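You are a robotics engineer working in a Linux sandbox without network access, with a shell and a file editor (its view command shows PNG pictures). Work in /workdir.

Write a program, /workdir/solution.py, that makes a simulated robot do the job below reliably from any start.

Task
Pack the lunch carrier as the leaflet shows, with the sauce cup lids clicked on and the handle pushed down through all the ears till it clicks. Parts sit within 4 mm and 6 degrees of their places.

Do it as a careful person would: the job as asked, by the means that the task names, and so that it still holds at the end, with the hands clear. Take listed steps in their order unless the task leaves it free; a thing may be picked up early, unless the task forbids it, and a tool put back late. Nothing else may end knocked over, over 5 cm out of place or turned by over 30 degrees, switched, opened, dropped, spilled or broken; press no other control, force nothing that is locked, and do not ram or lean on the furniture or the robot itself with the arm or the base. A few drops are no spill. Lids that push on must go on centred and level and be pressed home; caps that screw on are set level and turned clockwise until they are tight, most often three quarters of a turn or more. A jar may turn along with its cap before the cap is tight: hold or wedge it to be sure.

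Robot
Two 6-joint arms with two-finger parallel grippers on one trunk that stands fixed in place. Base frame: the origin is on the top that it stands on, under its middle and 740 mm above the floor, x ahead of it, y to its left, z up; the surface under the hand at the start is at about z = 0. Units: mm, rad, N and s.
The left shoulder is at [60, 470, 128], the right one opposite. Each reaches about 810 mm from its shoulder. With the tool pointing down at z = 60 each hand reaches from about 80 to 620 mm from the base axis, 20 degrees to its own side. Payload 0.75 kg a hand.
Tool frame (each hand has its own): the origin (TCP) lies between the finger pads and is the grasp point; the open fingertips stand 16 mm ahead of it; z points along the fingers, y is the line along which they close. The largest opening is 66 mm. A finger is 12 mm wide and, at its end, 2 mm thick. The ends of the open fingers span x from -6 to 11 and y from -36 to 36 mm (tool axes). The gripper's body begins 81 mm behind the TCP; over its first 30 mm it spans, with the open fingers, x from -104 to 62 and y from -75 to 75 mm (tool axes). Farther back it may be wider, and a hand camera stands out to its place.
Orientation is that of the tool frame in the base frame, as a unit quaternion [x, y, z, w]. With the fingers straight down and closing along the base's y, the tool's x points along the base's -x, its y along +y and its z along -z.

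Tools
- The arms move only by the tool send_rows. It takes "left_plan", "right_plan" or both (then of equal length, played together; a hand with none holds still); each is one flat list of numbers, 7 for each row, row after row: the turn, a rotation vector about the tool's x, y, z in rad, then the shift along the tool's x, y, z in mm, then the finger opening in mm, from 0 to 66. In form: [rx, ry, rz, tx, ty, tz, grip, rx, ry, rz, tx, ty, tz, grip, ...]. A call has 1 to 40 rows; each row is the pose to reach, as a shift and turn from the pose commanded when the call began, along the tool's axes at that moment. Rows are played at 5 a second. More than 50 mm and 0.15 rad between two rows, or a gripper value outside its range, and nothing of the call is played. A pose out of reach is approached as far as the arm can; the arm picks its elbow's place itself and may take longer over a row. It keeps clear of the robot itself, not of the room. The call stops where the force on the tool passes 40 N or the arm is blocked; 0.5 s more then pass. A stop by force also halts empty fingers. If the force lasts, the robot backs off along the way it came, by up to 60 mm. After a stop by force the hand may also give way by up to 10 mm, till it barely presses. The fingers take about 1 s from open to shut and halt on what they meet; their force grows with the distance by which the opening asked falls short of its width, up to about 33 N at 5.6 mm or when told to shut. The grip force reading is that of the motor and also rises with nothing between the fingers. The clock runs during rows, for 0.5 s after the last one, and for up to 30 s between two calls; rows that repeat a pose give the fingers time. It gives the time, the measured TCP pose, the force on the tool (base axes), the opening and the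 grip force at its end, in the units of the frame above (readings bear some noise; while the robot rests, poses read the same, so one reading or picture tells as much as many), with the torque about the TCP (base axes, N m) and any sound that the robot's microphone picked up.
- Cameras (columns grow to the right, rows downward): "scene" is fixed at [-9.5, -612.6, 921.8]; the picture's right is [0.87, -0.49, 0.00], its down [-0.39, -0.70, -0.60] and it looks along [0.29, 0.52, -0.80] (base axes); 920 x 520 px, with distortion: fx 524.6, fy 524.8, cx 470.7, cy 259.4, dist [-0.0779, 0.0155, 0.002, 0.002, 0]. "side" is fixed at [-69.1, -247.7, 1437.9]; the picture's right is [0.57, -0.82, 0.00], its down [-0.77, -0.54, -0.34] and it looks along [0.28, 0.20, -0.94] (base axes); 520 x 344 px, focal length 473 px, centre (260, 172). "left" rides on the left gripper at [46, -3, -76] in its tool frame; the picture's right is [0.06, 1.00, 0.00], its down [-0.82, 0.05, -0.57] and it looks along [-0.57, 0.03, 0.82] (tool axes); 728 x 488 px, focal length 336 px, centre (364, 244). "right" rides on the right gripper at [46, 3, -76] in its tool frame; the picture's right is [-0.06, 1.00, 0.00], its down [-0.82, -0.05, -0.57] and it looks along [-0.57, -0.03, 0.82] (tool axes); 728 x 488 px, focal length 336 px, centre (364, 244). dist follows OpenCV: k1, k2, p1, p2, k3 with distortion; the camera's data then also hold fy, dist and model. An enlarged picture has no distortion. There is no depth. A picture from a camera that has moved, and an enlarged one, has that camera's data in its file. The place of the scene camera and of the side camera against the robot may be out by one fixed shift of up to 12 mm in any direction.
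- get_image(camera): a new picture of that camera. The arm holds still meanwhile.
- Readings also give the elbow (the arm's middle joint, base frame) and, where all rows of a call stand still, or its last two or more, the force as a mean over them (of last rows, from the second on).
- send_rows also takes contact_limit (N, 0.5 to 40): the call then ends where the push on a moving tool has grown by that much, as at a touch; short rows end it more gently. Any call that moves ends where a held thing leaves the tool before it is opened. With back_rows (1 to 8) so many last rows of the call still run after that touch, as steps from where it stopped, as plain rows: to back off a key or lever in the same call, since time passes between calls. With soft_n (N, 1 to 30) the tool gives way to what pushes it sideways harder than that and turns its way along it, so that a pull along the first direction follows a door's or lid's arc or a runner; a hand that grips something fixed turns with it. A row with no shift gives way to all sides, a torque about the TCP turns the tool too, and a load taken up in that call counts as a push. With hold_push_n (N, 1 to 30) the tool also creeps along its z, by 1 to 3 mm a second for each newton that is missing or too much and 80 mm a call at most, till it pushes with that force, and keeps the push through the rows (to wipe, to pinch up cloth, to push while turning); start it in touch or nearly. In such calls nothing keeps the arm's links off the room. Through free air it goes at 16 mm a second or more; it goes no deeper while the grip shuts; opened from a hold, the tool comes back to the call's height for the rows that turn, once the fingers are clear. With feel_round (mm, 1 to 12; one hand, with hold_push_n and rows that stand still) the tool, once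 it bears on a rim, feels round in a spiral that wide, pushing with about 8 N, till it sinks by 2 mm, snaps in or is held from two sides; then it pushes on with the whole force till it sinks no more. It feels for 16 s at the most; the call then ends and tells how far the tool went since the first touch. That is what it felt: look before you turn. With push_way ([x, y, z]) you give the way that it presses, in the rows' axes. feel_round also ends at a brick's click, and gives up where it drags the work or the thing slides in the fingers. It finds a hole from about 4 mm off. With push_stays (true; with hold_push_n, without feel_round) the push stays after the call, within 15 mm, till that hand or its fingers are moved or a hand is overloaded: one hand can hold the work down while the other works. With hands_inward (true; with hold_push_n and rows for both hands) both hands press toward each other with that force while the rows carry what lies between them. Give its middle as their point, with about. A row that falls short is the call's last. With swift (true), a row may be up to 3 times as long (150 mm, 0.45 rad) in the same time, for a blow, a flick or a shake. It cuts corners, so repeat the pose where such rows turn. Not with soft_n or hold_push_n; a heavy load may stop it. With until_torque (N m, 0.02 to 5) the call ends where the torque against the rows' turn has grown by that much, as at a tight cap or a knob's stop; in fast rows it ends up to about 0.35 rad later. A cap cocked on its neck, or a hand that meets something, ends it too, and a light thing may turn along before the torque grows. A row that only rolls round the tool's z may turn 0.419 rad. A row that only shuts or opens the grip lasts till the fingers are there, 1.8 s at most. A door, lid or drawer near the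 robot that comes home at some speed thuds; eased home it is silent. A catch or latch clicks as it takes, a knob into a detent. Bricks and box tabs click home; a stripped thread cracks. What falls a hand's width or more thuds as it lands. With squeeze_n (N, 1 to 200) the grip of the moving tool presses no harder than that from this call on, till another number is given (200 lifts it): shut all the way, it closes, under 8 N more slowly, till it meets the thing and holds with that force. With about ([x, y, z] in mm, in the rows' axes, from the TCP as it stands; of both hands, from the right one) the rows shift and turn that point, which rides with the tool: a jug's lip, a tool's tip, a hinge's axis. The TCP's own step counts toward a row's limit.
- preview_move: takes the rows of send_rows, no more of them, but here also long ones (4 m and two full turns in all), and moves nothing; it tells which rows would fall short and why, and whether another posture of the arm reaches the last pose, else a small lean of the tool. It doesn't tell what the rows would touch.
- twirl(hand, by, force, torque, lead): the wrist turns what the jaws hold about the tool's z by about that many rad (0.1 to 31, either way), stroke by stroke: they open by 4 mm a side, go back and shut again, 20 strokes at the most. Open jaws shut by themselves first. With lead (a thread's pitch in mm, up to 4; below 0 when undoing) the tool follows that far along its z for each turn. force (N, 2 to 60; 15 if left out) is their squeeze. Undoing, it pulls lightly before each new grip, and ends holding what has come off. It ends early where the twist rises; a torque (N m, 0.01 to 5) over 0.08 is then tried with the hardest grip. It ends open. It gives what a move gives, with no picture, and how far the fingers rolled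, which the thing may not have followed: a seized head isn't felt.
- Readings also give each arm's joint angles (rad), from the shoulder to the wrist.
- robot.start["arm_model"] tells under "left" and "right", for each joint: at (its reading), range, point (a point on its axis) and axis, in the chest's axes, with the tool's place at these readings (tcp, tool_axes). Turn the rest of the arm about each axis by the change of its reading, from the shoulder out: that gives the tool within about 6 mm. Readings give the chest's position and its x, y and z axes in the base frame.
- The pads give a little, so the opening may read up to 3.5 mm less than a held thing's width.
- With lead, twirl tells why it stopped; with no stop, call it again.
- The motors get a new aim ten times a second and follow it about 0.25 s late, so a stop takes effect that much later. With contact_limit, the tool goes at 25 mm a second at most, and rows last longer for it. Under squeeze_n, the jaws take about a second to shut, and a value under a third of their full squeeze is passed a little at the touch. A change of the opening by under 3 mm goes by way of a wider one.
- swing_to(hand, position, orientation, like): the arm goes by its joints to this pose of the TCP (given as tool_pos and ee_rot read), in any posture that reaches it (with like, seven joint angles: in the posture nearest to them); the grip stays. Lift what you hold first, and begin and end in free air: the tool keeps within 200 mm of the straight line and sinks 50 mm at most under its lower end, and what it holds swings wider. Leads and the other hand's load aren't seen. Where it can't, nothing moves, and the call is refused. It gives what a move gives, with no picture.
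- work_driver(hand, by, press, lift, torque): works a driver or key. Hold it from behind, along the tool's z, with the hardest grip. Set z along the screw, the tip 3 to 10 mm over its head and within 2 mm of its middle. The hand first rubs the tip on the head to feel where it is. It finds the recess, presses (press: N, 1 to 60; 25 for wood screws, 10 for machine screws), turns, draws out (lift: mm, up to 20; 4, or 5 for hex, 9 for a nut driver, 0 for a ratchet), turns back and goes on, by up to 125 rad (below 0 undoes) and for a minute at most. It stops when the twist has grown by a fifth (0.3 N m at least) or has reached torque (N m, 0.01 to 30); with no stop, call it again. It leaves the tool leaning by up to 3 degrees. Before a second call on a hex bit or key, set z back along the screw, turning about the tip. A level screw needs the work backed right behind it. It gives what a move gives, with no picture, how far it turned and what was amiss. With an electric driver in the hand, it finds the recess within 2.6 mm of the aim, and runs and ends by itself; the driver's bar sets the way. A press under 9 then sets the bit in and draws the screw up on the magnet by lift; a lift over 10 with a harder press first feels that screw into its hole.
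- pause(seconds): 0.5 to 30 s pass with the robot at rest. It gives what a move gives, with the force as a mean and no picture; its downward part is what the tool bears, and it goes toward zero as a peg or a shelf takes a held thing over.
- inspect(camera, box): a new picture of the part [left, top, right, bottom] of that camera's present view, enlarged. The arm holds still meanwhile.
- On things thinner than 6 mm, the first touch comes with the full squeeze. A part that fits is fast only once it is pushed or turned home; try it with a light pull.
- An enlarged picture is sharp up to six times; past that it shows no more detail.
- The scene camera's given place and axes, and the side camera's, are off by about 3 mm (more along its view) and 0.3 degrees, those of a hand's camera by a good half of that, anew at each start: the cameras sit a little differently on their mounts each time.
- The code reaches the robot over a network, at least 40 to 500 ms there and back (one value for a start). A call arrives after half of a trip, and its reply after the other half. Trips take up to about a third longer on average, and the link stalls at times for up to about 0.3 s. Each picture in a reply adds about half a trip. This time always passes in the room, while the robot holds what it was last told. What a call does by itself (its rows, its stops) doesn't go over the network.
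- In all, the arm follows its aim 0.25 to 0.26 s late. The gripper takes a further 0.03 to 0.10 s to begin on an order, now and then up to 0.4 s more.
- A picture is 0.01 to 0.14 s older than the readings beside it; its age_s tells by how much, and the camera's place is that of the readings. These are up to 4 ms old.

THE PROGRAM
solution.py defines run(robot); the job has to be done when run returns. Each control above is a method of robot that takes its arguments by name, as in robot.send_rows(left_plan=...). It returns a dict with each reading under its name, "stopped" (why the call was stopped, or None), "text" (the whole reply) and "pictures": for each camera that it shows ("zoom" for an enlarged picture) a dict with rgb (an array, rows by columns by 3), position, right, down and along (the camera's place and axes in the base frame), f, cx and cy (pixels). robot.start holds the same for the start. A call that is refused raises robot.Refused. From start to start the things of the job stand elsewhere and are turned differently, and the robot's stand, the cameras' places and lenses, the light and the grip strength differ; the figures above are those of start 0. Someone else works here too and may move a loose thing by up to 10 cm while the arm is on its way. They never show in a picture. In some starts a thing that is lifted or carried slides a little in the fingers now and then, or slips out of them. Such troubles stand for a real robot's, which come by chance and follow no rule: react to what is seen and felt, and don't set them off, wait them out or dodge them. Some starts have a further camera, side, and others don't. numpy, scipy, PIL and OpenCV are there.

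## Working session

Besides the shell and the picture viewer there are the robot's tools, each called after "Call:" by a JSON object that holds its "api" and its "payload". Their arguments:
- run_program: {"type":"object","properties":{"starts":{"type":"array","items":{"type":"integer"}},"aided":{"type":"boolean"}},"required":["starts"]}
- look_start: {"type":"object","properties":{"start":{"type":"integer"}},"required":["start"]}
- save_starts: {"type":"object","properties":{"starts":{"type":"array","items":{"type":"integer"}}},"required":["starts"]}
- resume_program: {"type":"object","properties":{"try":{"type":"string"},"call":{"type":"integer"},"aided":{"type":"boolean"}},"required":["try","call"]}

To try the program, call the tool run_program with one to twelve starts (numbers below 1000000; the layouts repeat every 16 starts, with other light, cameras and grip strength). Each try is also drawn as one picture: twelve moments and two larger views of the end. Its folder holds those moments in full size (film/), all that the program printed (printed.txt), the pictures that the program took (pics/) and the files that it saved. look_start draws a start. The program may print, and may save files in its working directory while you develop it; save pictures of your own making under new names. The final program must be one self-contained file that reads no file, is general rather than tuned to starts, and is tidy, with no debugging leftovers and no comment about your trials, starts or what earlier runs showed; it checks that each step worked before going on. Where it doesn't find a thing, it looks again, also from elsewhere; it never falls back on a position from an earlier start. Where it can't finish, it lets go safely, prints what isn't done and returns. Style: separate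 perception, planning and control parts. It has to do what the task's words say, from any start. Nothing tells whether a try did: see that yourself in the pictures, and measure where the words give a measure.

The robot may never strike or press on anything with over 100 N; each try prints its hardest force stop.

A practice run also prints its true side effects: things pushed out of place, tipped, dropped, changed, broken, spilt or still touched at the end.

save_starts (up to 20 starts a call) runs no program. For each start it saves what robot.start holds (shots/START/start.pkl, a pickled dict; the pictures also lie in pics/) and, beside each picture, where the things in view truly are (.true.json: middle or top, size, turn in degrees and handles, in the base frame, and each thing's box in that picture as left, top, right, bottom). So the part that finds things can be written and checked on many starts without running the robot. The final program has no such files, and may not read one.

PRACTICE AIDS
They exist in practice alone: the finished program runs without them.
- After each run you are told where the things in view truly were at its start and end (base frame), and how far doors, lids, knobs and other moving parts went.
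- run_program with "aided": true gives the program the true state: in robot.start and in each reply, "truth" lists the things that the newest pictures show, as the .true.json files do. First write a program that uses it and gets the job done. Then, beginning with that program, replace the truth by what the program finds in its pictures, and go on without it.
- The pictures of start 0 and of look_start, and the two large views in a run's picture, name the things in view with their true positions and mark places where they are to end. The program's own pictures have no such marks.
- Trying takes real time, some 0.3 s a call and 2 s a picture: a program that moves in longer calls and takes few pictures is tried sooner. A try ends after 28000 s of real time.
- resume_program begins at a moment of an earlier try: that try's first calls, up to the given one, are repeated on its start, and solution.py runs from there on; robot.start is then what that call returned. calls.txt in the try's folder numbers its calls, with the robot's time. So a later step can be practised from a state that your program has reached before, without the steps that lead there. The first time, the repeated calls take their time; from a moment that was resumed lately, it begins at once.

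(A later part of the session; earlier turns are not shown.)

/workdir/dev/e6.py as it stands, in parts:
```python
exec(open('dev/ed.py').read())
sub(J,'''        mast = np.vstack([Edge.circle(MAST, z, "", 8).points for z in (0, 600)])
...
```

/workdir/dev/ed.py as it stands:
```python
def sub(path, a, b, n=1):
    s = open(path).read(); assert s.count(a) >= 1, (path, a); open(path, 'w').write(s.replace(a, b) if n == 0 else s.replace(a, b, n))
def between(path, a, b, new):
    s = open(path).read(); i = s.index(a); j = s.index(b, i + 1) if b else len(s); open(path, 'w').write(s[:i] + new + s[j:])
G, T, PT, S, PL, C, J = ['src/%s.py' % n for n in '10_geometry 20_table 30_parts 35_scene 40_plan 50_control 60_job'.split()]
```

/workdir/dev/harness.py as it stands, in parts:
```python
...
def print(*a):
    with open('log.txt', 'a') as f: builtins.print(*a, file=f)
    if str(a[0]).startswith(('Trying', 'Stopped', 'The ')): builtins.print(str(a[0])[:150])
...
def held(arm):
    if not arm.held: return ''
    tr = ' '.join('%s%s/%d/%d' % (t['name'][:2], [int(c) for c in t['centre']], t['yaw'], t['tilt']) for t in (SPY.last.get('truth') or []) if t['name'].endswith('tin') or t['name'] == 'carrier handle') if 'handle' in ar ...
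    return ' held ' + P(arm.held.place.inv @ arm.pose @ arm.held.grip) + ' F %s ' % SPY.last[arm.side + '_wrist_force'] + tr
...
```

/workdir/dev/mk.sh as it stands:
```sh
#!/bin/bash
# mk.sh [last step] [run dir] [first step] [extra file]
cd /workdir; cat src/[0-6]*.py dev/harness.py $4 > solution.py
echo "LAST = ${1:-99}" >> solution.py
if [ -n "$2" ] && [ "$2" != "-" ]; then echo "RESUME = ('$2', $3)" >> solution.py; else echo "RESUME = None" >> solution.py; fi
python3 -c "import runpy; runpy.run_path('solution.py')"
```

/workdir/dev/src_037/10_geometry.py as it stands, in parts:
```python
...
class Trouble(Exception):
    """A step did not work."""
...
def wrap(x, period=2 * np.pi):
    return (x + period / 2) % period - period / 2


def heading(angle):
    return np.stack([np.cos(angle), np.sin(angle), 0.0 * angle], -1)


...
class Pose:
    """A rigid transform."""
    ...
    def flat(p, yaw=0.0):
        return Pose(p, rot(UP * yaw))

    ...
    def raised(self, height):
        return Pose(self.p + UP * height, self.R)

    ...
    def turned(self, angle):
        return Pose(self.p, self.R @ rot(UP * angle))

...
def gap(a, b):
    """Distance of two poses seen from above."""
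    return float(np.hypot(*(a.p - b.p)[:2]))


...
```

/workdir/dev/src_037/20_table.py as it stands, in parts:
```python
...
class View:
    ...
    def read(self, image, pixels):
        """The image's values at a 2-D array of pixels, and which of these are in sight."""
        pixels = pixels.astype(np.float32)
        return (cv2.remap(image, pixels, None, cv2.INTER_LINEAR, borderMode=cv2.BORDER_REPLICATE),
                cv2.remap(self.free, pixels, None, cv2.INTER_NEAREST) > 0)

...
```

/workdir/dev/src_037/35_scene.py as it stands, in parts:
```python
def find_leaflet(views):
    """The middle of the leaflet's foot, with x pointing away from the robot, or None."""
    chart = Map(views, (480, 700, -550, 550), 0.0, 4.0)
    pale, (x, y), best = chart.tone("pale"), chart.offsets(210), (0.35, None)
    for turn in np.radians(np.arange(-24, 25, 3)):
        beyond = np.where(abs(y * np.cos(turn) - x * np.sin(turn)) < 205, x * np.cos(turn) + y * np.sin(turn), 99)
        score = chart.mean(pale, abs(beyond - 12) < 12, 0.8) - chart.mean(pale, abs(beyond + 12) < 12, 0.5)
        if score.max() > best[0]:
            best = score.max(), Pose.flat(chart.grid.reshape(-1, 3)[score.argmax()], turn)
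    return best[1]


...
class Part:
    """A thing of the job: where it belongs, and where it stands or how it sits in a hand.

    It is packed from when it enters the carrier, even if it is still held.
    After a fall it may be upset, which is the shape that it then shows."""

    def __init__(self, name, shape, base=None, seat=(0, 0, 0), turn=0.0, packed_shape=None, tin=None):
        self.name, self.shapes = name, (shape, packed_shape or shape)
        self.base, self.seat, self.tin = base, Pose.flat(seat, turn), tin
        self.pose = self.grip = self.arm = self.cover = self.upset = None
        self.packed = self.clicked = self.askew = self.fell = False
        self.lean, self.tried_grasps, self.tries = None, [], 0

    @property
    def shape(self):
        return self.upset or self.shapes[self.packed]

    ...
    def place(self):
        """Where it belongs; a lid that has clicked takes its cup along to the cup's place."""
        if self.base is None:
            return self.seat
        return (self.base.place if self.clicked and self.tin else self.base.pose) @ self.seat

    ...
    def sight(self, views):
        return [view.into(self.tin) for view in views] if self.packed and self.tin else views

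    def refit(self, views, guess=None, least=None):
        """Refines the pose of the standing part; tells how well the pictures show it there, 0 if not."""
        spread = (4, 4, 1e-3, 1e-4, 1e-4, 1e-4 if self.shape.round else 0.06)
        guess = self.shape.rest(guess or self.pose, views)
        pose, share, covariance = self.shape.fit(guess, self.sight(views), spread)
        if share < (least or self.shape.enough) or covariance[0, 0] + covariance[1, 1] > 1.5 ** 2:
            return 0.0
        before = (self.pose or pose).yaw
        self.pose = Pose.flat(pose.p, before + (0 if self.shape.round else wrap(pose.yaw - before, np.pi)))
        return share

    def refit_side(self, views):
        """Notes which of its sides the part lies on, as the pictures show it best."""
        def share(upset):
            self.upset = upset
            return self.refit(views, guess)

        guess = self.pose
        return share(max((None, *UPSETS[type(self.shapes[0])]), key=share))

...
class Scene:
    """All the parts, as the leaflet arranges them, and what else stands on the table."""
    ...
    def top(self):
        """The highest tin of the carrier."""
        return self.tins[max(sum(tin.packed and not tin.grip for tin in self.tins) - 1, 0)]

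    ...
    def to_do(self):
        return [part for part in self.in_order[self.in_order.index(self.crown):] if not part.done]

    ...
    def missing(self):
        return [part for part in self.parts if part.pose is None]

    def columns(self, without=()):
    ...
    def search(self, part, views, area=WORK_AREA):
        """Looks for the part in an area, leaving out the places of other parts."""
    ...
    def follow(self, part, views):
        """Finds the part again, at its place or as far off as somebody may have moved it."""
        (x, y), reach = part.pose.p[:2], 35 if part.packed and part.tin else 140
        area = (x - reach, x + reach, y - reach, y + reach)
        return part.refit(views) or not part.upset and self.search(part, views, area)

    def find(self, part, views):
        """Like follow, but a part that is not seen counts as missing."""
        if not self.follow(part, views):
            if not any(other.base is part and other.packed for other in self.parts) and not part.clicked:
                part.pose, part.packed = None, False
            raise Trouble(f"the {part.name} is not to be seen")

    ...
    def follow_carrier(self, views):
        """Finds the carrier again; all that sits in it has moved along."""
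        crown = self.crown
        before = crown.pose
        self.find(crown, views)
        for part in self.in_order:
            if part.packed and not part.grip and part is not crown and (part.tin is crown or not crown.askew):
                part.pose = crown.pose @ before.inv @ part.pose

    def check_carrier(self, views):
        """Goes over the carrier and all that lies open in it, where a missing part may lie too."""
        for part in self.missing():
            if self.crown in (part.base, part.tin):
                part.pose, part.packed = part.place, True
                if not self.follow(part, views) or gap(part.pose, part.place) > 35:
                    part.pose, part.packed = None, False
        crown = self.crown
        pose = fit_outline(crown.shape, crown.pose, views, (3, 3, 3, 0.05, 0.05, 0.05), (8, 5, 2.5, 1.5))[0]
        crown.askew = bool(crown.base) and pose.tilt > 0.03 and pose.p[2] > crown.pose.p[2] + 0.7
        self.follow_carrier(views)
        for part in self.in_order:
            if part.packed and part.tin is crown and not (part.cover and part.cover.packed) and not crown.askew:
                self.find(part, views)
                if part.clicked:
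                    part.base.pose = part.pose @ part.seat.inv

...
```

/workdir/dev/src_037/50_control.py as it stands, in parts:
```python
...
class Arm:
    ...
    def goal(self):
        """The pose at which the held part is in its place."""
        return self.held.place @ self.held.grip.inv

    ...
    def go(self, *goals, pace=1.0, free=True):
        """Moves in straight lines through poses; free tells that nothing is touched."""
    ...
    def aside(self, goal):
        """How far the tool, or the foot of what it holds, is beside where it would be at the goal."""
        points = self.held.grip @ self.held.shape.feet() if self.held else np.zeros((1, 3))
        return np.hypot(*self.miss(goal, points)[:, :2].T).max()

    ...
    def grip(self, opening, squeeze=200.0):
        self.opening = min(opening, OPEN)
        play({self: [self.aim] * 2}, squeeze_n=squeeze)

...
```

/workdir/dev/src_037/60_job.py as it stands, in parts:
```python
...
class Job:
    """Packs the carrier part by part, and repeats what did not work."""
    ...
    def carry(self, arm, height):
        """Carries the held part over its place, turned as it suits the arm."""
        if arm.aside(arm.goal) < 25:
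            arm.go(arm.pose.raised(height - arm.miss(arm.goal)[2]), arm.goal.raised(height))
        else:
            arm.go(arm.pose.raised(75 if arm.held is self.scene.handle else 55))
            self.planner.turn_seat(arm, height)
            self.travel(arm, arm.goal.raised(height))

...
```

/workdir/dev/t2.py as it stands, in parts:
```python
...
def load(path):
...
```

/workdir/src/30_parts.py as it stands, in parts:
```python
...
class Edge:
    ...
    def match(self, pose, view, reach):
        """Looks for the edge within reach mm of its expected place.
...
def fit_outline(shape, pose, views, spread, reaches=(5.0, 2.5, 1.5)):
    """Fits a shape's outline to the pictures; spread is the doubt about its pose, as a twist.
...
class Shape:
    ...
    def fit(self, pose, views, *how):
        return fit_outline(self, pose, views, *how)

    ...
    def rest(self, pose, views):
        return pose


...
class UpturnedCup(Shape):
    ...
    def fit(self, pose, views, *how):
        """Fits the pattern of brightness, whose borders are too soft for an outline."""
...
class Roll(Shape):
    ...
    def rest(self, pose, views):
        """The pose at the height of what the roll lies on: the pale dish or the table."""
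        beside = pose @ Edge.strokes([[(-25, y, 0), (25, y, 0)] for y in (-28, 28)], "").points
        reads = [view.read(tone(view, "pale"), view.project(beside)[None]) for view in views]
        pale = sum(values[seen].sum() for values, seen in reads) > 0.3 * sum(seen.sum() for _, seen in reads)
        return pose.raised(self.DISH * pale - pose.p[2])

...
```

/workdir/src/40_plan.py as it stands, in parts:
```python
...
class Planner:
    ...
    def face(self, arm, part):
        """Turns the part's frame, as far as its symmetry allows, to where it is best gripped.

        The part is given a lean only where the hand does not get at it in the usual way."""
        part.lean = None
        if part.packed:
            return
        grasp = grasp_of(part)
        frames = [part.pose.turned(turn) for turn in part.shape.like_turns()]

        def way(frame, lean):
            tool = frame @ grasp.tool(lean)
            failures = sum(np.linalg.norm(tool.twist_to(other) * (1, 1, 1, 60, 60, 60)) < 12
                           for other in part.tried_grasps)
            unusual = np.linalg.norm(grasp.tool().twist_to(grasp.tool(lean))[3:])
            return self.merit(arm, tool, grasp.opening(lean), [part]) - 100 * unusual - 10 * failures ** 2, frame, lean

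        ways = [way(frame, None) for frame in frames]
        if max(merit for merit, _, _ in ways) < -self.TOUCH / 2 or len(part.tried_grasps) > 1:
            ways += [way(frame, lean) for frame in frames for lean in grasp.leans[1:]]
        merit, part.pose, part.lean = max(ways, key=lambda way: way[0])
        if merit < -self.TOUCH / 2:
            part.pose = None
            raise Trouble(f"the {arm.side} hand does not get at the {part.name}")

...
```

View /workdir/runs/037_start77/film.png

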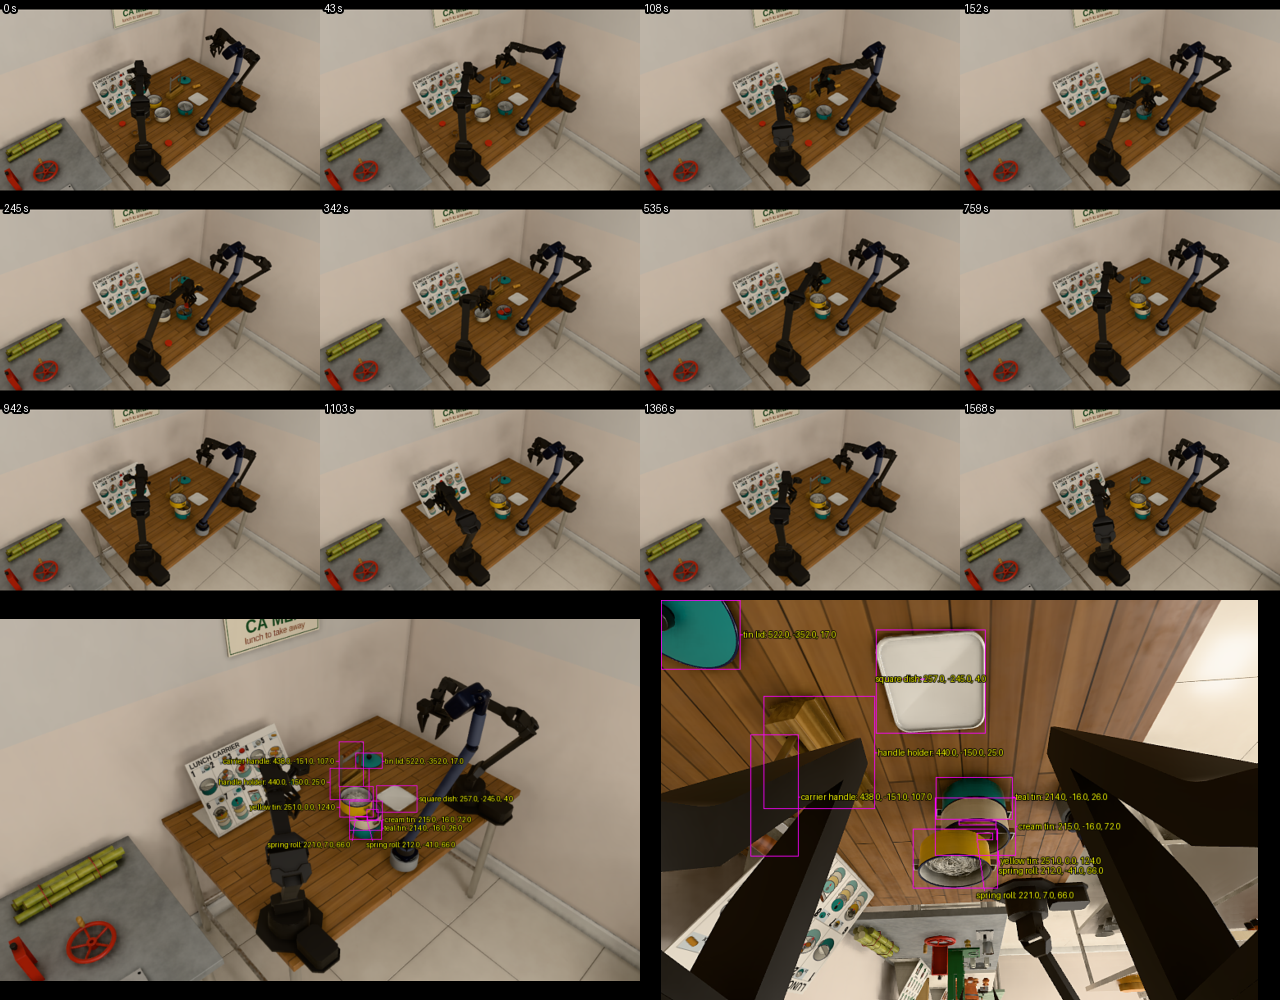

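```bash
cd /workdir && sed -n 128,300p src/30_parts.py
```

```text
    def __init__(self, views, area, z, step):
        self.views, self.z, self.step = views, z, step
        self.grid = level_grid(np.add(area, (-70, 70, -70, 70)), z, step).astype(np.float32)
        self.weight = sum(weight for _, _, weight in self.layers())
        self.seen = (self.weight > 0.1).astype(np.float32)

    def layers(self):
        """Each picture with the pixels and weights of the map's cells, one at a time to save memory."""
        strips = np.array_split(self.grid, 16)
        for view in self.views:
            pixels = np.vstack([view.project(strip).astype(np.float32) for strip in strips])
            span = np.vstack([((strip - view.pose.p) ** 2).sum(-1) for strip in strips])
            span = span / max(view.pose.p[2] - self.z, 1.0) / view.focal[0]
            yield view, pixels, view.read(view.free, pixels)[1] * ramp(span, 1.8 + self.step, 1.2).astype(np.float32)

    def tone(self, name, prepare=lambda image: image):
        total = sum(weight * prepare(view.read(tone(view, name), pixels)[0]) for view, pixels, weight in self.layers())
        return total / (self.weight + 0.03 * min(len(self.views), 12))

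    def offsets(self, reach):
        steps = self.step * np.arange(-int(reach / self.step) - 1, int(reach / self.step) + 2)
        return np.meshgrid(steps, steps, indexing="ij")

    def mean(self, image, mask, least=0.55):
        """The image's mean under a sliding mask, lessened where little of the mask is in sight."""
        kernel = (mask / mask.sum()).astype(np.float32)
        total, seen = (cv2.filter2D(a, -1, kernel, borderType=cv2.BORDER_CONSTANT)
                       for a in (image * self.seen, self.seen))
        return total / np.maximum(seen, least)

    def ring(self, image, inner, outer, least=0.55):
        radius = np.hypot(*self.offsets(outer))
        return self.mean(image, (radius >= inner) & (radius <= outer), least)

    def bar(self, image, length, width, border):
        """How well a bar of this size stands out at its best turn, and that turn."""
        x, y = self.offsets(np.hypot(length, width) / 2 + 3 * border)
        turns, scores = np.radians(np.arange(0, 180, 12)), []
        for turn in turns:
            out = np.maximum(abs(x * np.cos(turn) + y * np.sin(turn)) - length / 2,
                             abs(y * np.cos(turn) - x * np.sin(turn)) - width / 2)
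            scores.append(self.mean(image, out < 0, 0.8) - self.mean(image, abs(out - 1.5 * border) < border / 2, 0.3))
        return np.max(scores, 0), turns[np.argmax(scores, 0)]


def widened(image):
    return cv2.dilate(image, cv2.getStructuringElement(cv2.MORPH_CROSS, (3, 3)))


def thin_lines(image):
    lines = cv2.morphologyEx(image, cv2.MORPH_TOPHAT, cv2.getStructuringElement(cv2.MORPH_ELLIPSE, (7, 7)))
    return widened(ramp(lines, 0.08, 0.25))


def spindle(stations, z, flatness=1.0):
    """Points on a round body along the x axis; stations are (x, radius) for one half of it."""
    angles = np.linspace(0, 2 * np.pi, 32, endpoint=False)
    return np.array([(sign * x, radius * np.cos(a), z + flatness * radius * np.sin(a))
                     for x, radius in stations for sign in (-1, 1) for a in angles])


class Shape:
    """What a kind of part looks like. Its origin is the middle of its foot.

    score() tells where a map at the height level, with cells step mm wide, shows it (above least);
    outline() gives the edges that a camera sees from a place in the part's own frame, and enough is
    the share of them that has to agree with the pictures."""

    step, least, enough = 2.0, 0.4, 0.35
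    round = clicks = False
    foot = 0.0
    play_in_hand = (3, 1.0, 3, 0.04, 0.08, 0.02)

    def hull(self):
        return rod(0 * UP, self.height * UP, self.radius)

    def columns(self):
        """Upright cylinders that enclose the part, as rows of x, y, top and radius."""
        return np.array([[0, 0, self.height, self.radius]])

    def feet(self):
        """The points that have to be over their places when the part is set down."""
        return np.outer([0] if self.round else [-1, 1], (self.radius, 0, 0))

    def like_turns(self):
        """Turns about the upright that leave it as it is."""
        return np.radians(np.arange(0, 360, 15 if self.round else 180))

    def fit(self, pose, views, *how):
        return fit_outline(self, pose, views, *how)

    def turn(self, pose, views):
        return pose

    def rest(self, pose, views):
        return pose


class Tin(Shape):
    """A tin; its x axis runs through the ears."""

    radius, height, level, least = 62.0, 52.0, 51.0, 0.3
    RIM, BEAD, FLOOR, PITCH, DIVIDER, EAR = 59.25, 1.75, 7.0, 46.3, 36.5, 42.0

    def __init__(self, colour, divided=True):
        self.colour, self.divided = colour, divided

    def score(self, chart):
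        navy = chart.tone("navy", widened)
        rim = chart.ring(navy, 58, 60.5, 0.45) - chart.ring(navy, 49, 53, 0.2)
        return rim * ramp(chart.ring(chart.tone("pale"), 50, 55, 0.2), 0.2, 0.5), None

    def columns(self):
        return np.array([[0, 0, self.height, self.radius], [60, 0, self.EAR, 14], [-60, 0, self.EAR, 14]])

    def _clear_of_wall(self, points, eye):
        on_rim = points + (eye - points) * (self.level - points[..., 2:]) / (eye[2] - points[..., 2:])
        return np.linalg.norm(on_rim[..., :2], axis=-1)

    def hides(self, points, eye):
        """Which points in the tin lie behind its wall or its divider."""
        way = points[..., 1] / (points[..., 1] - eye[1] + 1e-9)
        behind = (way > 0) & (way < 1) & (points[..., 2] + way * (eye[2] - points[..., 2]) < self.DIVIDER + 1)
        return behind | (points[..., 2] < self.level) & (self._clear_of_wall(points, eye) > 56.5)

    def marks(self, eye):
        """The edges that tell how the tin is turned."""
        bars = ([[(68.6, -8, self.EAR), (68.6, 8, self.EAR)]]
                + [[(62.5, y, self.EAR), (66.5, y, self.EAR)] for y in (-10.2, 10.2)])
        ears = Edge.strokes(np.vstack([bars, np.multiply(bars, (-1, -1, 1))]), "steel", line=1.0, least=0.08)
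        edges = [ears.only(self._clear_of_wall(ears.points, eye) > 62.5)]
        if self.divided:
            wall = Edge.strokes([[(-53, 0, self.DIVIDER), (53, 0, self.DIVIDER)]], "light", 40, line=1.0, least=0.03)
            edges.append(wall.only(self._clear_of_wall(wall.points, eye) < 55))
        return edges

    def outline(self, eye):
        return [Edge.circle(self.RIM, 50.9, "light", swell=-self.BEAD)] + self.marks(eye)

    def turn(self, pose, views):
        """The pose turned about the tin's axis to where its marks show best."""
        def strength(turned, view):
            total = 0.0
            for edge in self.marks(turned.inv @ view.pose.p):
                if len(edge.points):
                    sides = edge.points[:, None] + np.cross(edge.tangents, UP)[:, None] * np.array([[-3], [0], [3]])
                    values, seen = view.read(tone(view, edge.name), view.project(turned @ sides))
                    lines = values[:, 1] - 0.75 * values[:, ::2].max(1) - 0.25 * values[:, ::2].min(1)
                    total += (np.clip(lines, -0.05, 0.2) * seen.all(1)).sum()
            return total

        tried = [pose.turned(turn) for turn in np.radians(np.arange(-90, 90, 1.5))]
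        return max(tried, key=lambda turned: sum(strength(turned, view) for view in views))

    def likeness(self, pose, views):
        """How much of the wall in sight has this tin's colour."""
        total, count = 0.0, 1
        for view in views:
            wall, eye = Edge.circle(59, 26, self.colour).points, pose.inv @ view.pose.p
            wall = wall[((eye - wall)[:, :2] * wall[:, :2]).sum(1) > 59 * 0.25 * eye[2]]
            if len(wall):
                values, seen = view.read(tone(view, self.colour), view.project(pose @ wall)[None])
                total, count = total + values[seen].sum(), count + seen.sum()
        return total / count


class UpturnedCup(Shape):
    """A cup on its mouth. Its steel shows only where it mirrors the ceiling."""

    radius, height, level, step, least, enough, round = 22.0, 31.0, 31.0, 1.0, 0.45, 0.45, True
    WALL = 21.0
    BODY = rod(0 * UP, height * UP, WALL, 32)
```

```bash
cd /workdir && python - <<'EOF'
import glob, re, pickle, numpy as np
for f in sorted(glob.glob('runs/0*/log.txt')):
    lines = open(f).read().split('\n'); step = ''; L = None
    for i, l in enumerate(lines):
        if l.startswith('STEP'): step = l.split(' after')[0][5:]
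        m = re.match(r'\s+#(\d+) stopped in row (\d+).*left the tool', l)
        if m:
            L = L or pickle.load(open(f[:-3] + 'pkl', 'rb')); log = L['log'] if isinstance(L, dict) else L
            r = next(r for n, _, _, r in log if n == int(m.group(1))); side = 'left' if 'left hand' in l else 'right'
            st = re.findall(r"'(\w+)'", lines[i + 1].split('[')[-1])
            print(f[5:-8], step, 'row', m.group(2), np.round(r[side + '_tool_pos']), [s for s in st if s not in ('follow', 'play', 'g', 'go')][-2:])
EOF
grep -c "left the tool" runs/03[237]*/printed.txt runs/026*/printed.txt | grep -v ":0" | tr '\n' ' '
```

```text
015_start10 7 spring roll row 5 [194.   3.  95.] ['home_in', 'settle']
015_start10 7 spring roll row 5 [196.   2.  98.] ['home_in', 'settle']
015_start13 7 spring roll row 6 [198.   4.  95.] ['home_in', 'settle']
015_start5 2 sauce cup row 10 [279. 325.  79.] ['bring', 'carry']
015_start7 8 spring roll row 6 [233. -38.  97.] ['home_in', 'settle']
015_start9 7 spring roll row 7 [235. -53.  96.] ['home_in', 'settle']
016_start16 7 spring roll row 11 [ 354. -200.   79.] ['bring', 'carry']
019_start16 7 spring roll row 13 [ 326. -162.   83.] ['free_hand', 'travel']
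020_start17 6 cream tin row 11 [203. 231.  94.] ['bring', 'carry']
020_start17 7 spring roll row 5 [233.  29. 100.] ['bring', 'carry']
020_start17 8 spring roll row 12 [125. -84. 151.] ['carry', 'travel']
020_start19 2 sauce cup row 11 [414. 288.  92.] ['bring', 'carry']
020_start19 3 sauce cup row 14 [330. 189. 102.] ['carry', 'travel']
020_start24 9 yellow tin row 11 [495. 152. 103.] ['bring', 'carry']
020_start27 10 tin lid row 1 [ 389. -463.   92.] ['carry', 'travel']
020_start28 3 sauce cup row 11 [132. 253.  95.] ['bring', 'carry']
020_start28 7 spring roll row 11 [ 262. -270.   89.] ['bring', 'carry']
024_start28 1 teal tin row 10 [207. -60.  85.] ['bring', 'carry']
024_start35 8 spring roll row 11 [ 215. -367.   86.] ['bring', 'carry']
024_start38 8 spring roll row 10 [ 149. -315.   74.] ['bring', 'carry']
025_start43 3 sauce cup row 14 [195. -34.  59.] ['home_in', 'settle']
025_start44 7 spring roll row 11 [ 255. -406.   85.] ['bring', 'carry']
029_start52 7 spring roll row 12 [ 263. -194.  113.] ['carry', 'travel']
029_start53 3 sauce cup row 11 [355. 385.  92.] ['bring', 'carry']
029_start53 10 tin lid row 11 [ 490. -392.   88.] ['bring', 'carry']
029_start55 9 yellow tin row 11 [440. 120. 102.] ['bring', 'carry']
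030_start41 1 teal tin row 10 [ 117. -202.   74.] ['pack', 'drop']
030_start43 1 teal tin row 9 [ 136. -254.   67.] ['pack', 'drop']
030_start52 1 teal tin row 11 [ 301. -226.   88.] ['pack', 'drop']
030_start55 1 teal tin row 18 [ 245. -327.   96.] ['drop', 'travel']
030_start55 1 teal tin row 12 [ 348. -326.   94.] ['free_hand', 'travel']
031_start43 1 teal tin row 27 [ 258. -376.   77.] ['drop', 'travel']
031_start43 1 teal tin row 7 [ 270. -354.   53.] ['advance', 'pack']
031_start52 1 teal tin row 11 [ 284. -377.   82.] ['pack', 'drop']
031_start52 1 teal tin row 9 [ 256. -231.   65.] ['advance', 'pack']
031_start55 1 teal tin row 3 [ 278. -282.   86.] ['drop', 'travel']
031_start55 1 teal tin row 15 [ 371. -329.   94.] ['free_hand', 'travel']
034_start42027 3 sauce cup row 12 [343. 304. 118.] ['carry', 'travel']
035_start35 1 teal tin row 10 [298. -54.  89.] ['bring', 'carry']
035_start42027 7 spring roll row 9 [ 333. -342.   77.] ['bring', 'carry']
035_start48 7 spring roll row 5 [ 346. -202.   46.] ['bring', 'carry']
runs/032_start62/printed.txt:1 runs/032_start68/printed.txt:1 runs/033_start76/printed.txt:3 runs/037_start35/printed.txt:1 runs/037_start77/printed.txt:1 runs/037_start82/printed.txt:2 runs/037_start85/printed.txt:1 runs/026_start49/printed.txt:1 runs/026_start50/printed.txt:2 runs/026_start53/printed.txt:2 runs/026_start55/printed.txt:1 
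```

```bash
cd /workdir && grep -n "^def fit_outline" -A42 src/30_parts.py; grep -n "^def candidates" -A22 src/30_parts.py; grep -n "def turned" -A3 src/10_geometry.py;  grep -n "def tilt" -A3 src/10_geometry.py; grep -n "def moved" -A3 src/10_geometry.py
```

```text
105:def fit_outline(shape, pose, views, spread, reaches=(5.0, 2.5, 1.5)):
106-    """Fits a shape's outline to the pictures; spread is the doubt about its pose, as a twist.
107-
108-    Gives the pose, the share of the outline in sight that agrees with it, and the pose's covariance."""
109-    prior, x = np.diag(np.array(spread, float) ** -2.0), np.zeros(6)
110-    for reach in reaches:
111-        now = pose.moved(x)
112-        matches = [edge.match(now, view, reach) for view in views for edge in shape.outline(now.inv @ view.pose.p)]
113-        matches = [(rows, count) for rows, count in matches if count]
114-        if sum(len(rows) for rows, _ in matches) < 12:
115-            return pose, 0.0, np.linalg.inv(prior)
116-        rows = np.vstack([rows for rows, _ in matches])
117-
118-        def misses(x):
119-            return (pose.moved(x) @ rows[:, :3] * rows[:, 3:6]).sum(1) - rows[:, 6]
120-
121-        x, info = robust_solve(misses, x, 4 * prior, [2 * reach, reach, reach / 1.5, reach / 1.5])
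122-    share = (abs(misses(x)) < 2.5).sum() / sum(count for _, count in matches)
123-    return pose.moved(x), share, np.linalg.inv(info / 4 + prior)
124-
125-
126-class Map:
127-    """Pictures laid over each other as seen from above, at the height of a part's telling feature."""
128-
129-    def __init__(self, views, area, z, step):
130-        self.views, self.z, self.step = views, z, step
131-        self.grid = level_grid(np.add(area, (-70, 70, -70, 70)), z, step).astype(np.float32)
132-        self.weight = sum(weight for _, _, weight in self.layers())
133-        self.seen = (self.weight > 0.1).astype(np.float32)
134-
135-    def layers(self):
136-        """Each picture with the pixels and weights of the map's cells, one at a time to save memory."""
137-        strips = np.array_split(self.grid, 16)
138-        for view in self.views:
139-            pixels = np.vstack([view.project(strip).astype(np.float32) for strip in strips])
140-            span = np.vstack([((strip - view.pose.p) ** 2).sum(-1) for strip in strips])
141-            span = span / max(view.pose.p[2] - self.z, 1.0) / view.focal[0]
142-            yield view, pixels, view.read(view.free, pixels)[1] * ramp(span, 1.8 + self.step, 1.2).astype(np.float32)
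143-
144-    def tone(self, name, prepare=lambda image: image):
145-        total = sum(weight * prepare(view.read(tone(view, name), pixels)[0]) for view, pixels, weight in self.layers())
146-        return total / (self.weight + 0.03 * min(len(self.views), 12))
147-
519:def candidates(shape, views, area=WORK_AREA, foot=0.0):
520-    """Poses at which the pictures show the shape, each with its score, the likeliest first."""
521-    chart = Map(views, area, foot + shape.level, shape.step)
522-    score, turns = shape.score(chart)
523-    x, y = chart.grid[..., 0], chart.grid[..., 1]
524-    score = score * ((x > area[0]) & (x < area[1]) & (y > area[2]) & (y < area[3]))
525-    found = []
526-    while score.max() > shape.least:
527-        at = np.unravel_index(score.argmax(), score.shape)
528-        found.append((score[at], Pose.flat((x[at], y[at], foot), 0.0 if turns is None else turns[at])))
529-        score = score * (np.hypot(x - x[at], y - y[at]) > shape.radius)
530-    return found
531-
532-
72:    def turned(self, angle):
73-        return Pose(self.p, self.R @ rot(UP * angle))
74-
75-    def moved(self, twist):
63:    def tilt(self):
64-        return np.arccos(np.clip(self.R[2, 2], -1, 1))
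65-
66-    def raised(self, height):
75:    def moved(self, twist):
76-        """Shifted by twist[:3] and turned about its own origin by twist[3:], in world axes."""
77-        return Pose(self.p + twist[:3], rot(twist[3:]) @ self.R)
78-
```

```bash
cd /workdir && python - <<'EOF'
exec(open('dev/ed.py').read())
sub(S, '''    After a fall it may be upset, which is the shape that it then shows."""
''', '''    After a fall it may be upset, which is the shape that it then shows, or lie askew on the carrier."""
''')
between(S, '        spread = (4, 4, 1e-3, 1e-4, 1e-4, 1e-4 if self.shape.round else 0.06)', '    def refit_side', '''        loose = self.askew and not self.clicked
        spread = (4, 4, *((5, 0.1, 0.1) if loose else (1e-3, 1e-4, 1e-4)), 1e-4 if self.shape.round else 0.06)
        guess = self.shape.rest(guess or self.pose, views)
        pose, share, covariance = self.shape.fit(guess, self.sight(views), spread)
        if share < (least or self.shape.enough) or covariance[0, 0] + covariance[1, 1] > (3 if loose else 1.5) ** 2:
            return 0.0
        turn = (self.pose or pose).yaw - pose.yaw
        pose = pose if loose else Pose.flat(pose.p, pose.yaw)
        self.pose = pose.turned(turn if self.shape.round else turn - wrap(turn, np.pi))
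        return share

''')
sub(S, '''        return [part for part in self.parts if part.pose is None]
''', '''        return [part for part in self.to_do() if part.pose is None]
''')
sub(S, '''        (x, y), reach = part.pose.p[:2], 35 if part.packed and part.tin else 140
        area = (x - reach, x + reach, y - reach, y + reach)
        return part.refit(views) or not part.upset and self.search(part, views, area)
''', '''        area = square(part.pose, 35 if part.packed and part.tin else 140)
        return part.refit(views) or not part.upset and self.search(part, views, area)
''')
sub(S, '''def find_leaflet(views):''', '''def square(pose, reach):
    return np.add.outer(pose.p[:2], (-reach, reach)).ravel()


def find_leaflet(views):''')
sub(S, '''                part.pose, part.packed = None, False
            raise Trouble(f"the {part.name} is not to be seen")''', '''                part.pose, part.packed, part.askew = None, False, False
            raise Trouble(f"the {part.name} is not to be seen")''')
sub(S, "part is not crown and (part.tin is crown or not crown.askew):", "part is not crown and not crown.askew:")
between(S, '    def check_carrier', '        self.follow_carrier(views)\n        for part', '''    def search_carrier(self, part, views):
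        """Looks for a missing part in the carrier; a tin or the tin lid may be perched on the rim."""
        part.pose, part.packed, part.askew = part.place.raised(0 if part.tin else 5), True, not part.tin
        if not (self.search(part, views[:1], square(part.place, 70)) if part.askew else
                self.follow(part, views) and gap(part.pose, part.place) < 35):
            part.pose, part.packed, part.askew = None, False, False

    def check_carrier(self, views):
        """Goes over the carrier and all that lies open in it, where a missing part may lie too."""
        for part in reversed(self.missing()):
            if self.crown in (part.base, part.tin) and part.base.pose:
                self.search_carrier(part, views)
        crown = self.crown
        if crown.base:
            pose = fit_outline(crown.shape, crown.pose, views, (3, 3, 3, 0.05, 0.05, 0.05), (8, 5, 2.5, 1.5))[0]
            level = crown.place.p[2]
            crown.askew = gap(pose, crown.place) > 8 or pose.tilt > 0.03 and pose.p[2] > level + 0.7
            crown.pose = pose if crown.askew else Pose.flat((*crown.pose.p[:2], level), crown.pose.yaw)
''')
EOF
grep -n "missing()" src/*.py; grep -n "def wrap" -A3 src/10_geometry.py; grep -n "def yaw" -A3 src/10_geometry.py
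```

```text
src/35_scene.py:235:        for part in reversed(self.missing()):
src/60_job.py:31:            elif self.scene.missing():
src/60_job.py:45:            if arm.held and self.scene.to_do() == [arm.held] and not self.scene.missing():
src/60_job.py:81:        if self.scene.missing() and self.scene.top.packed:
src/60_job.py:83:        if self.scene.missing():
src/60_job.py:84:            raise Trouble("not to be seen: " + ", ".join(part.name for part in self.scene.missing()))
24:def wrap(x, period=2 * np.pi):
25-    return (x + period / 2) % period - period / 2
26-
27-
59:    def yaw(self):
60-        return np.arctan2(self.R[1, 0], self.R[0, 0])
61-
62-    @property
```

```bash
cd /workdir && python - <<'EOF'
exec(open('dev/ed.py').read())
sub(S, "loose = self.askew and not self.clicked", "loose = self.packed and self.askew and not self.clicked")
sub(S, "part.pose, part.packed, part.askew = None, False, False", "part.pose, part.packed = None, False", 0)
sub(J, "        if arm.aside(arm.goal) < 25:", "        if arm.held.packed or arm.aside(arm.goal) < 25:")
sub(PL, '''        if part.packed:
            return part.arm''', '''        if part.packed and part.arm:
            return part.arm''')
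EOF
cat > dev/x6.py <<'EOF'
# fixture: parts are let fall over the carrier, beside their places
DROPS = {'cream tin': 3, 'yellow tin': 3, 'tin lid': 3}; SKIP = (2, 4, 7); FAR = 52
_carry = Job.carry
def carry(job, arm, height):
    part = arm.held; _carry(job, arm, height)
    part.drops = getattr(part, 'drops', 0) + 1
    if part.drops > DROPS.get(part.name, 0): return
    rng = np.random.default_rng(int(abs(arm.pose.p[0]) * 1000)); d = rng.uniform(3, FAR); a = arm.outward * rng.uniform(0, 2.2)
    arm.go(Pose(arm.goal.raised(height).p + d * heading(a), arm.goal.R).turned(rng.normal() * 0.1))
    arm.grip(arm.width + 8); arm.grip(arm.opening); arm.heard += 'left the tool'; part.packed = False; part.tries = 0; job.troubles = max(job.troubles - 3, 0)
    SPY.get_image(camera=arm.partner.side); T = SPY.truth; b = next((t for t in T if t['name'] == job.scene.top.name), None)
    if b:
        B = Pose.flat(b['centre'], np.radians(b['yaw'])); t = min((t for t in T if t['name'] == part.name), key=lambda t: np.hypot(*(arm.pose @ part.grip.p - t['centre'])[:2]), default=None)
        if t: print('DROP', part.name, 'd %.0f' % d, '->', (B.inv @ t['centre']).round(), 'yaw %.0f' % np.degrees(wrap(np.radians(t['yaw']) - B.yaw, np.pi)), 'tilt', t['tilt'], 'call', SPY.n)
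    raise Trouble('let fall')
Job.carry = carry
_done = Part.done
Part.done = property(lambda s: getattr(s, 'skip', False) or _done.fget(s))
_init = Scene.__init__
def init(s):
    _init(s)
    for k in SKIP: s.in_order[k].skip = True
Scene.__init__ = init
_print = print
def print(*a):
    if 'let fall' not in str(a[0]): _print(*a)
EOF
dev/mk.sh 11 - 0 dev/x6.py
```

```text
(no output)
```

Call:
{"api": "run_program", "payload": {"starts": [77,0,5,10], "aided": true}}

```text
start 77: the program ran to its end; ended at 1004 s after 558 calls; force stops 0; side effects: none; picture: runs/038_start77/film.png
truly, at the start (base frame, mm): teal tin middle [230.0, -63.0, 26.0], turned 143.0 degrees; cream tin middle [293.0, 119.0, 26.0], turned 96.0 degrees; yellow tin middle [453.0, 68.0, 26.0], turned -104.0 degrees; tin lid middle [522.0, -352.0, 17.0], turned -52.0 degrees; sauce cup middle [283.0, 382.0, 16.0], turned -135.0 degrees; spring roll middle [57.0, -104.0, 13.0], turned 44.0 degrees; sauce cup middle [325.0, 237.0, 16.0], turned -6.0 degrees; spring roll middle [382.0, -359.0, 13.0], turned 74.0 degrees; sauce cup lid middle [433.0, 391.0, 6.0], turned 147.0 degrees; sauce cup lid middle [73.0, 257.0, 6.0], turned 23.0 degrees; carrier handle middle [438.0, -151.0, 107.0], turned -82.0 degrees; square dish middle [257.0, -245.0, 4.0], turned -90.0 degrees; leaflet middle [651.0, 231.0, 133.0], turned -87.0 degrees
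truly, at the end (base frame, mm): teal tin middle [203.0, -21.0, 26.0], turned 164.0 degrees; cream tin middle [204.0, -20.0, 72.0], turned 165.0 degrees; yellow tin middle [205.0, -21.0, 118.0], turned 166.0 degrees; tin lid middle [205.0, -19.0, 155.0], turned -5.0 degrees; sauce cup middle [196.0, -51.0, 23.0], turned 133.0 degrees; spring roll middle [57.0, -104.0, 13.0], turned 44.0 degrees; sauce cup middle [325.0, 237.0, 16.0], turned -6.0 degrees; spring roll middle [211.0, 2.0, 66.0], turned 166.0 degrees; sauce cup lid middle [196.0, -51.0, 36.0], turned 53.0 degrees; sauce cup lid middle [73.0, 257.0, 6.0], turned 23.0 degrees; carrier handle middle [203.0, -21.0, 117.0], turned -14.0 degrees; square dish middle [257.0, -245.0, 4.0], turned -90.0 degrees; handle holder middle [439.0, -151.0, 25.0], turned -82.0 degrees
sur 1 2 4 6 rec 6 rec 6 rec 6 7 7 9 rec 9 rec 9 rec 9 10 rec 10 rec 10 rec 10 11 | calls 558 real 1156

start 0: the program ran to its end; ended at 1005 s after 525 calls; force stops 0; side effects: none; picture: runs/038_start0/film.png
truly, at the start (base frame, mm): teal tin middle [260.0, -72.0, 26.0], turned -88.0 degrees; cream tin middle [165.0, 95.0, 26.0], turned -6.0 degrees; yellow tin middle [456.0, 54.0, 26.0], turned 3.0 degrees; tin lid middle [348.0, -469.0, 17.0], turned 148.0 degrees; sauce cup middle [366.0, 218.0, 16.0], turned -105.0 degrees; spring roll middle [118.0, -153.0, 13.0], turned -95.0 degrees; sauce cup middle [269.0, 288.0, 16.0], turned -45.0 degrees; spring roll middle [353.0, -212.0, 13.0], turned -100.0 degrees; sauce cup lid middle [400.0, 394.0, 6.0], turned 11.0 degrees; sauce cup lid middle [497.0, 193.0, 6.0], turned 117.0 degrees; carrier handle middle [446.0, -195.0, 107.0], turned -82.0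 degrees; square dish middle [257.0, -245.0, 4.0], turned -90.0 degrees; leaflet middle [665.0, 182.0, 133.0], turned -87.0 degrees; handle holder middle [449.0, -195.0, 25.0], turned -82.0 degrees
truly, at the end (base frame, mm): teal tin middle [273.0, -9.0, 26.0], turned -25.0 degrees; cream tin middle [274.0, -8.0, 72.0], turned -23.0 degrees; yellow tin middle [275.0, -8.0, 118.0], turned -22.0 degrees; tin lid middle [280.0, -24.0, 160.0], turned -151.0 degrees; sauce cup middle [262.0, -33.0, 23.0], turned -174.0 degrees; spring roll middle [118.0, -153.0, 13.0], turned -95.0 degrees; sauce cup middle [269.0, 288.0, 16.0], turned -45.0 degrees; spring roll middle [285.0, 13.0, 66.0], turned -27.0 degrees; sauce cup lid middle [262.0, -33.0, 36.0], turned 92.0 degrees; sauce cup lid middle [497.0, 193.0, 6.0], turned 117.0 degrees; carrier handle middle [451.0, -194.0, 107.0], turned -82.0 degrees; square dish middle [257.0, -245.0, 4.0], turned -90.0 degrees; handle holder middle [449.0, -195.0, 25.0], turned -82.0 degrees
Trying again: the left arm does not reach that far
Trying again: the left arm does not reach that far
Trying again: the left arm does not reach that far
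Trying again: the left arm does not reach that far
Trying again: the left arm does not reach that far
Trying again: the left arm does not reach that far
Trying again: the left arm does not reach that far
Trying again: the left arm does not reach that far
Trying again: the left arm does not reach that far
Trying again: the left arm does not reach that far
Trying again: the right arm does not reach that far
Trying again: the right arm does not reach that far
Trying again: the right arm does not reach that far
Trying again: the right arm does not reach that far
Trying again: the right arm does not reach that far
Trying again: the right arm does not reach that far
Trying again: the right arm does not reach that far
Trying again: the right arm does not reach that far
Trying again: the right arm does not reach that far
Trying again: the right arm does not reach that far
Trying again: the right arm does not reach that far
Stopped: the right arm does not reach that far. Not done: tin lid, carrier handle.
The tin lid may not sit right.
sur 1 2 4 6 rec 6 rec 6 rec 6 7 7 9 rec rec rec rec rec rec rec rec rec rec rec 9 rec 9 rec 9 10 rec 10 rec 10 rec 10 rec 10 rec 10 rec 10 rec 10 rec 10 rec 10 rec 10 rec 10 rec 10 rec 10 | calls 525 real 1097

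start 5: the program ran to its end; ended at 868 s after 548 calls; force stops 0; side effects: none; picture: runs/038_start5/film.png
truly, at the start (base frame, mm): teal tin middle [286.0, -76.0, 26.0], turned -85.0 degrees; cream tin middle [167.0, 138.0, 26.0], turned -5.0 degrees; yellow tin middle [353.0, 93.0, 26.0], turned 84.0 degrees; tin lid middle [486.0, -393.0, 17.0], turned 139.0 degrees; sauce cup middle [353.0, 382.0, 16.0], turned -116.0 degrees; spring roll middle [89.0, -227.0, 13.0], turned -120.0 degrees; sauce cup middle [332.0, 238.0, 16.0], turned -103.0 degrees; spring roll middle [125.0, -53.0, 13.0], turned 35.0 degrees; sauce cup lid middle [434.0, 261.0, 6.0], turned -53.0 degrees; sauce cup lid middle [86.0, 321.0, 6.0], turned -21.0 degrees; carrier handle middle [475.0, -168.0, 107.0], turned -79.0 degrees; leaflet middle [625.0, 190.0, 133.0], turned -93.0 degrees; square dish middle [257.0, -245.0, 4.0], turned -90.0 degrees
truly, at the end (base frame, mm): teal tin middle [246.0, -7.0, 26.0], turned -21.0 degrees; cream tin middle [246.0, -6.0, 72.0], turned -19.0 degrees; yellow tin middle [246.0, -7.0, 118.0], turned 161.0 degrees; tin lid middle [247.0, -14.0, 158.0], turned -157.0 degrees; sauce cup middle [353.0, 382.0, 16.0], turned -116.0 degrees; spring roll middle [89.0, -227.0, 13.0], turned -120.0 degrees; sauce cup middle [235.0, -32.0, 23.0], turned 25.0 degrees; spring roll middle [255.0, 15.0, 66.0], turned 159.0 degrees; sauce cup lid middle [235.0, -32.0, 36.0], turned -119.0 degrees; sauce cup lid middle [86.0, 321.0, 6.0], turned -21.0 degrees; carrier handle middle [475.0, -168.0, 107.0], turned -79.0 degrees; square dish middle [257.0, -245.0, 4.0], turned -90.0 degrees; handle holder middle [477.0, -168.0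, 25.0], turned -79.0 degrees
Trying again: stopped in row 1 (right hand): the held thing left the tool; the commanded pose is now the measured one
Trying again: the right arm does not reach that far
Trying again: the right arm does not reach that far
Trying again: the right arm does not reach that far
Trying again: the right arm does not reach that far
Trying again: the right arm does not reach that far
Trying again: the right arm does not reach that far
Trying again: the right arm does not reach that far
Trying again: the right arm does not reach that far
Trying again: the right arm does not reach that far
Trying again: the right arm does not reach that far
Trying again: the right arm does not reach that far
Trying again: the right arm does not reach that far
Trying again: the right arm does not reach that far
The right hand may not be clear: the right arm does not reach that far
Stopped: the right arm does not reach that far. Not done: tin lid, carrier handle.
The tin lid may not sit right.
sur 1 2 4 6 rec 6 rec 6 rec 6 7 9 rec 9 rec 9 rec 9 10 rec sur 10 rec 10 rec 10 rec 10 rec rec rec rec 10 rec rec rec rec 10 rec rec rec rec 10 rec | calls 548 real 1022

start 10: the program ran to its end; ended at 1470 s after 958 calls; force stops 0; side effects: none; picture: runs/038_start10/film.png
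truly, at the start (base frame, mm): teal tin middle [281.0, -92.0, 26.0], turned -88.0 degrees; cream tin middle [248.0, 104.0, 26.0], turned -73.0 degrees; yellow tin middle [462.0, 57.0, 26.0], turned -98.0 degrees; tin lid middle [415.0, -412.0, 17.0], turned -140.0 degrees; sauce cup middle [413.0, 385.0, 16.0], turned -165.0 degrees; spring roll middle [147.0, -240.0, 13.0], turned 104.0 degrees; sauce cup middle [266.0, 434.0, 16.0], turned -130.0 degrees; spring roll middle [123.0, -130.0, 13.0], turned -102.0 degrees; sauce cup lid middle [480.0, 251.0, 6.0], turned 153.0 degrees; sauce cup lid middle [355.0, 265.0, 6.0], turned -27.0 degrees; carrier handle middle [422.0, -169.0, 107.0], turned -75.0 degrees; square dish middle [257.0, -245.0, 4.0], turned -90.0 degrees; leaflet middle [662.0, 158.0, 133.0], turned -92.0 degrees; handle holder middle [424.0, -168.0, 25.0], turned -75.0 degrees
truly, at the end (base frame, mm): teal tin middle [203.0, -36.0, 26.0], turned -17.0 degrees; cream tin middle [204.0, -37.0, 72.0], turned 164.0 degrees; yellow tin middle [168.0, 60.0, 63.0], turned 175.0 degrees; tin lid middle [415.0, -412.0, 17.0], turned -140.0 degrees; sauce cup middle [413.0, 385.0, 16.0], turned -165.0 degrees; spring roll middle [147.0, -240.0, 13.0], turned 104.0 degrees; sauce cup middle [195.0, -64.0, 23.0], turned 137.0 degrees; spring roll middle [199.0, -59.0, 66.0], turned -18.0 degrees; sauce cup lid middle [480.0, 251.0, 6.0], turned 153.0 degrees; carrier handle middle [422.0, -169.0, 107.0], turned -75.0 degrees; square dish middle [257.0, -245.0, 4.0], turned -90.0 degrees; handle holder middle [424.0, -168.0, 25.0], turned -75.0 degrees
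Trying again: not to be seen: yellow tin
Trying again: not to be seen: yellow tin
Trying again: not to be seen: yellow tin
Trying again: not to be seen: yellow tin
Trying again: not to be seen: yellow tin
Trying again: not to be seen: yellow tin
Trying again: not to be seen: yellow tin
Trying again: not to be seen: yellow tin
Trying again: not to be seen: yellow tin
Trying again: not to be seen: yellow tin
Trying again: not to be seen: yellow tin
Trying again: not to be seen: yellow tin
Trying again: not to be seen: yellow tin
Stopped: not to be seen: yellow tin. Not done: yellow tin, tin lid, carrier handle.
sur 1 2 4 6 rec 6 rec 6 rec 6 7 9 rec 9 rec sur rec sur rec sur rec sur rec sur rec sur rec sur rec sur rec sur rec sur rec sur rec sur rec sur rec sur | calls 958 real 1778
```

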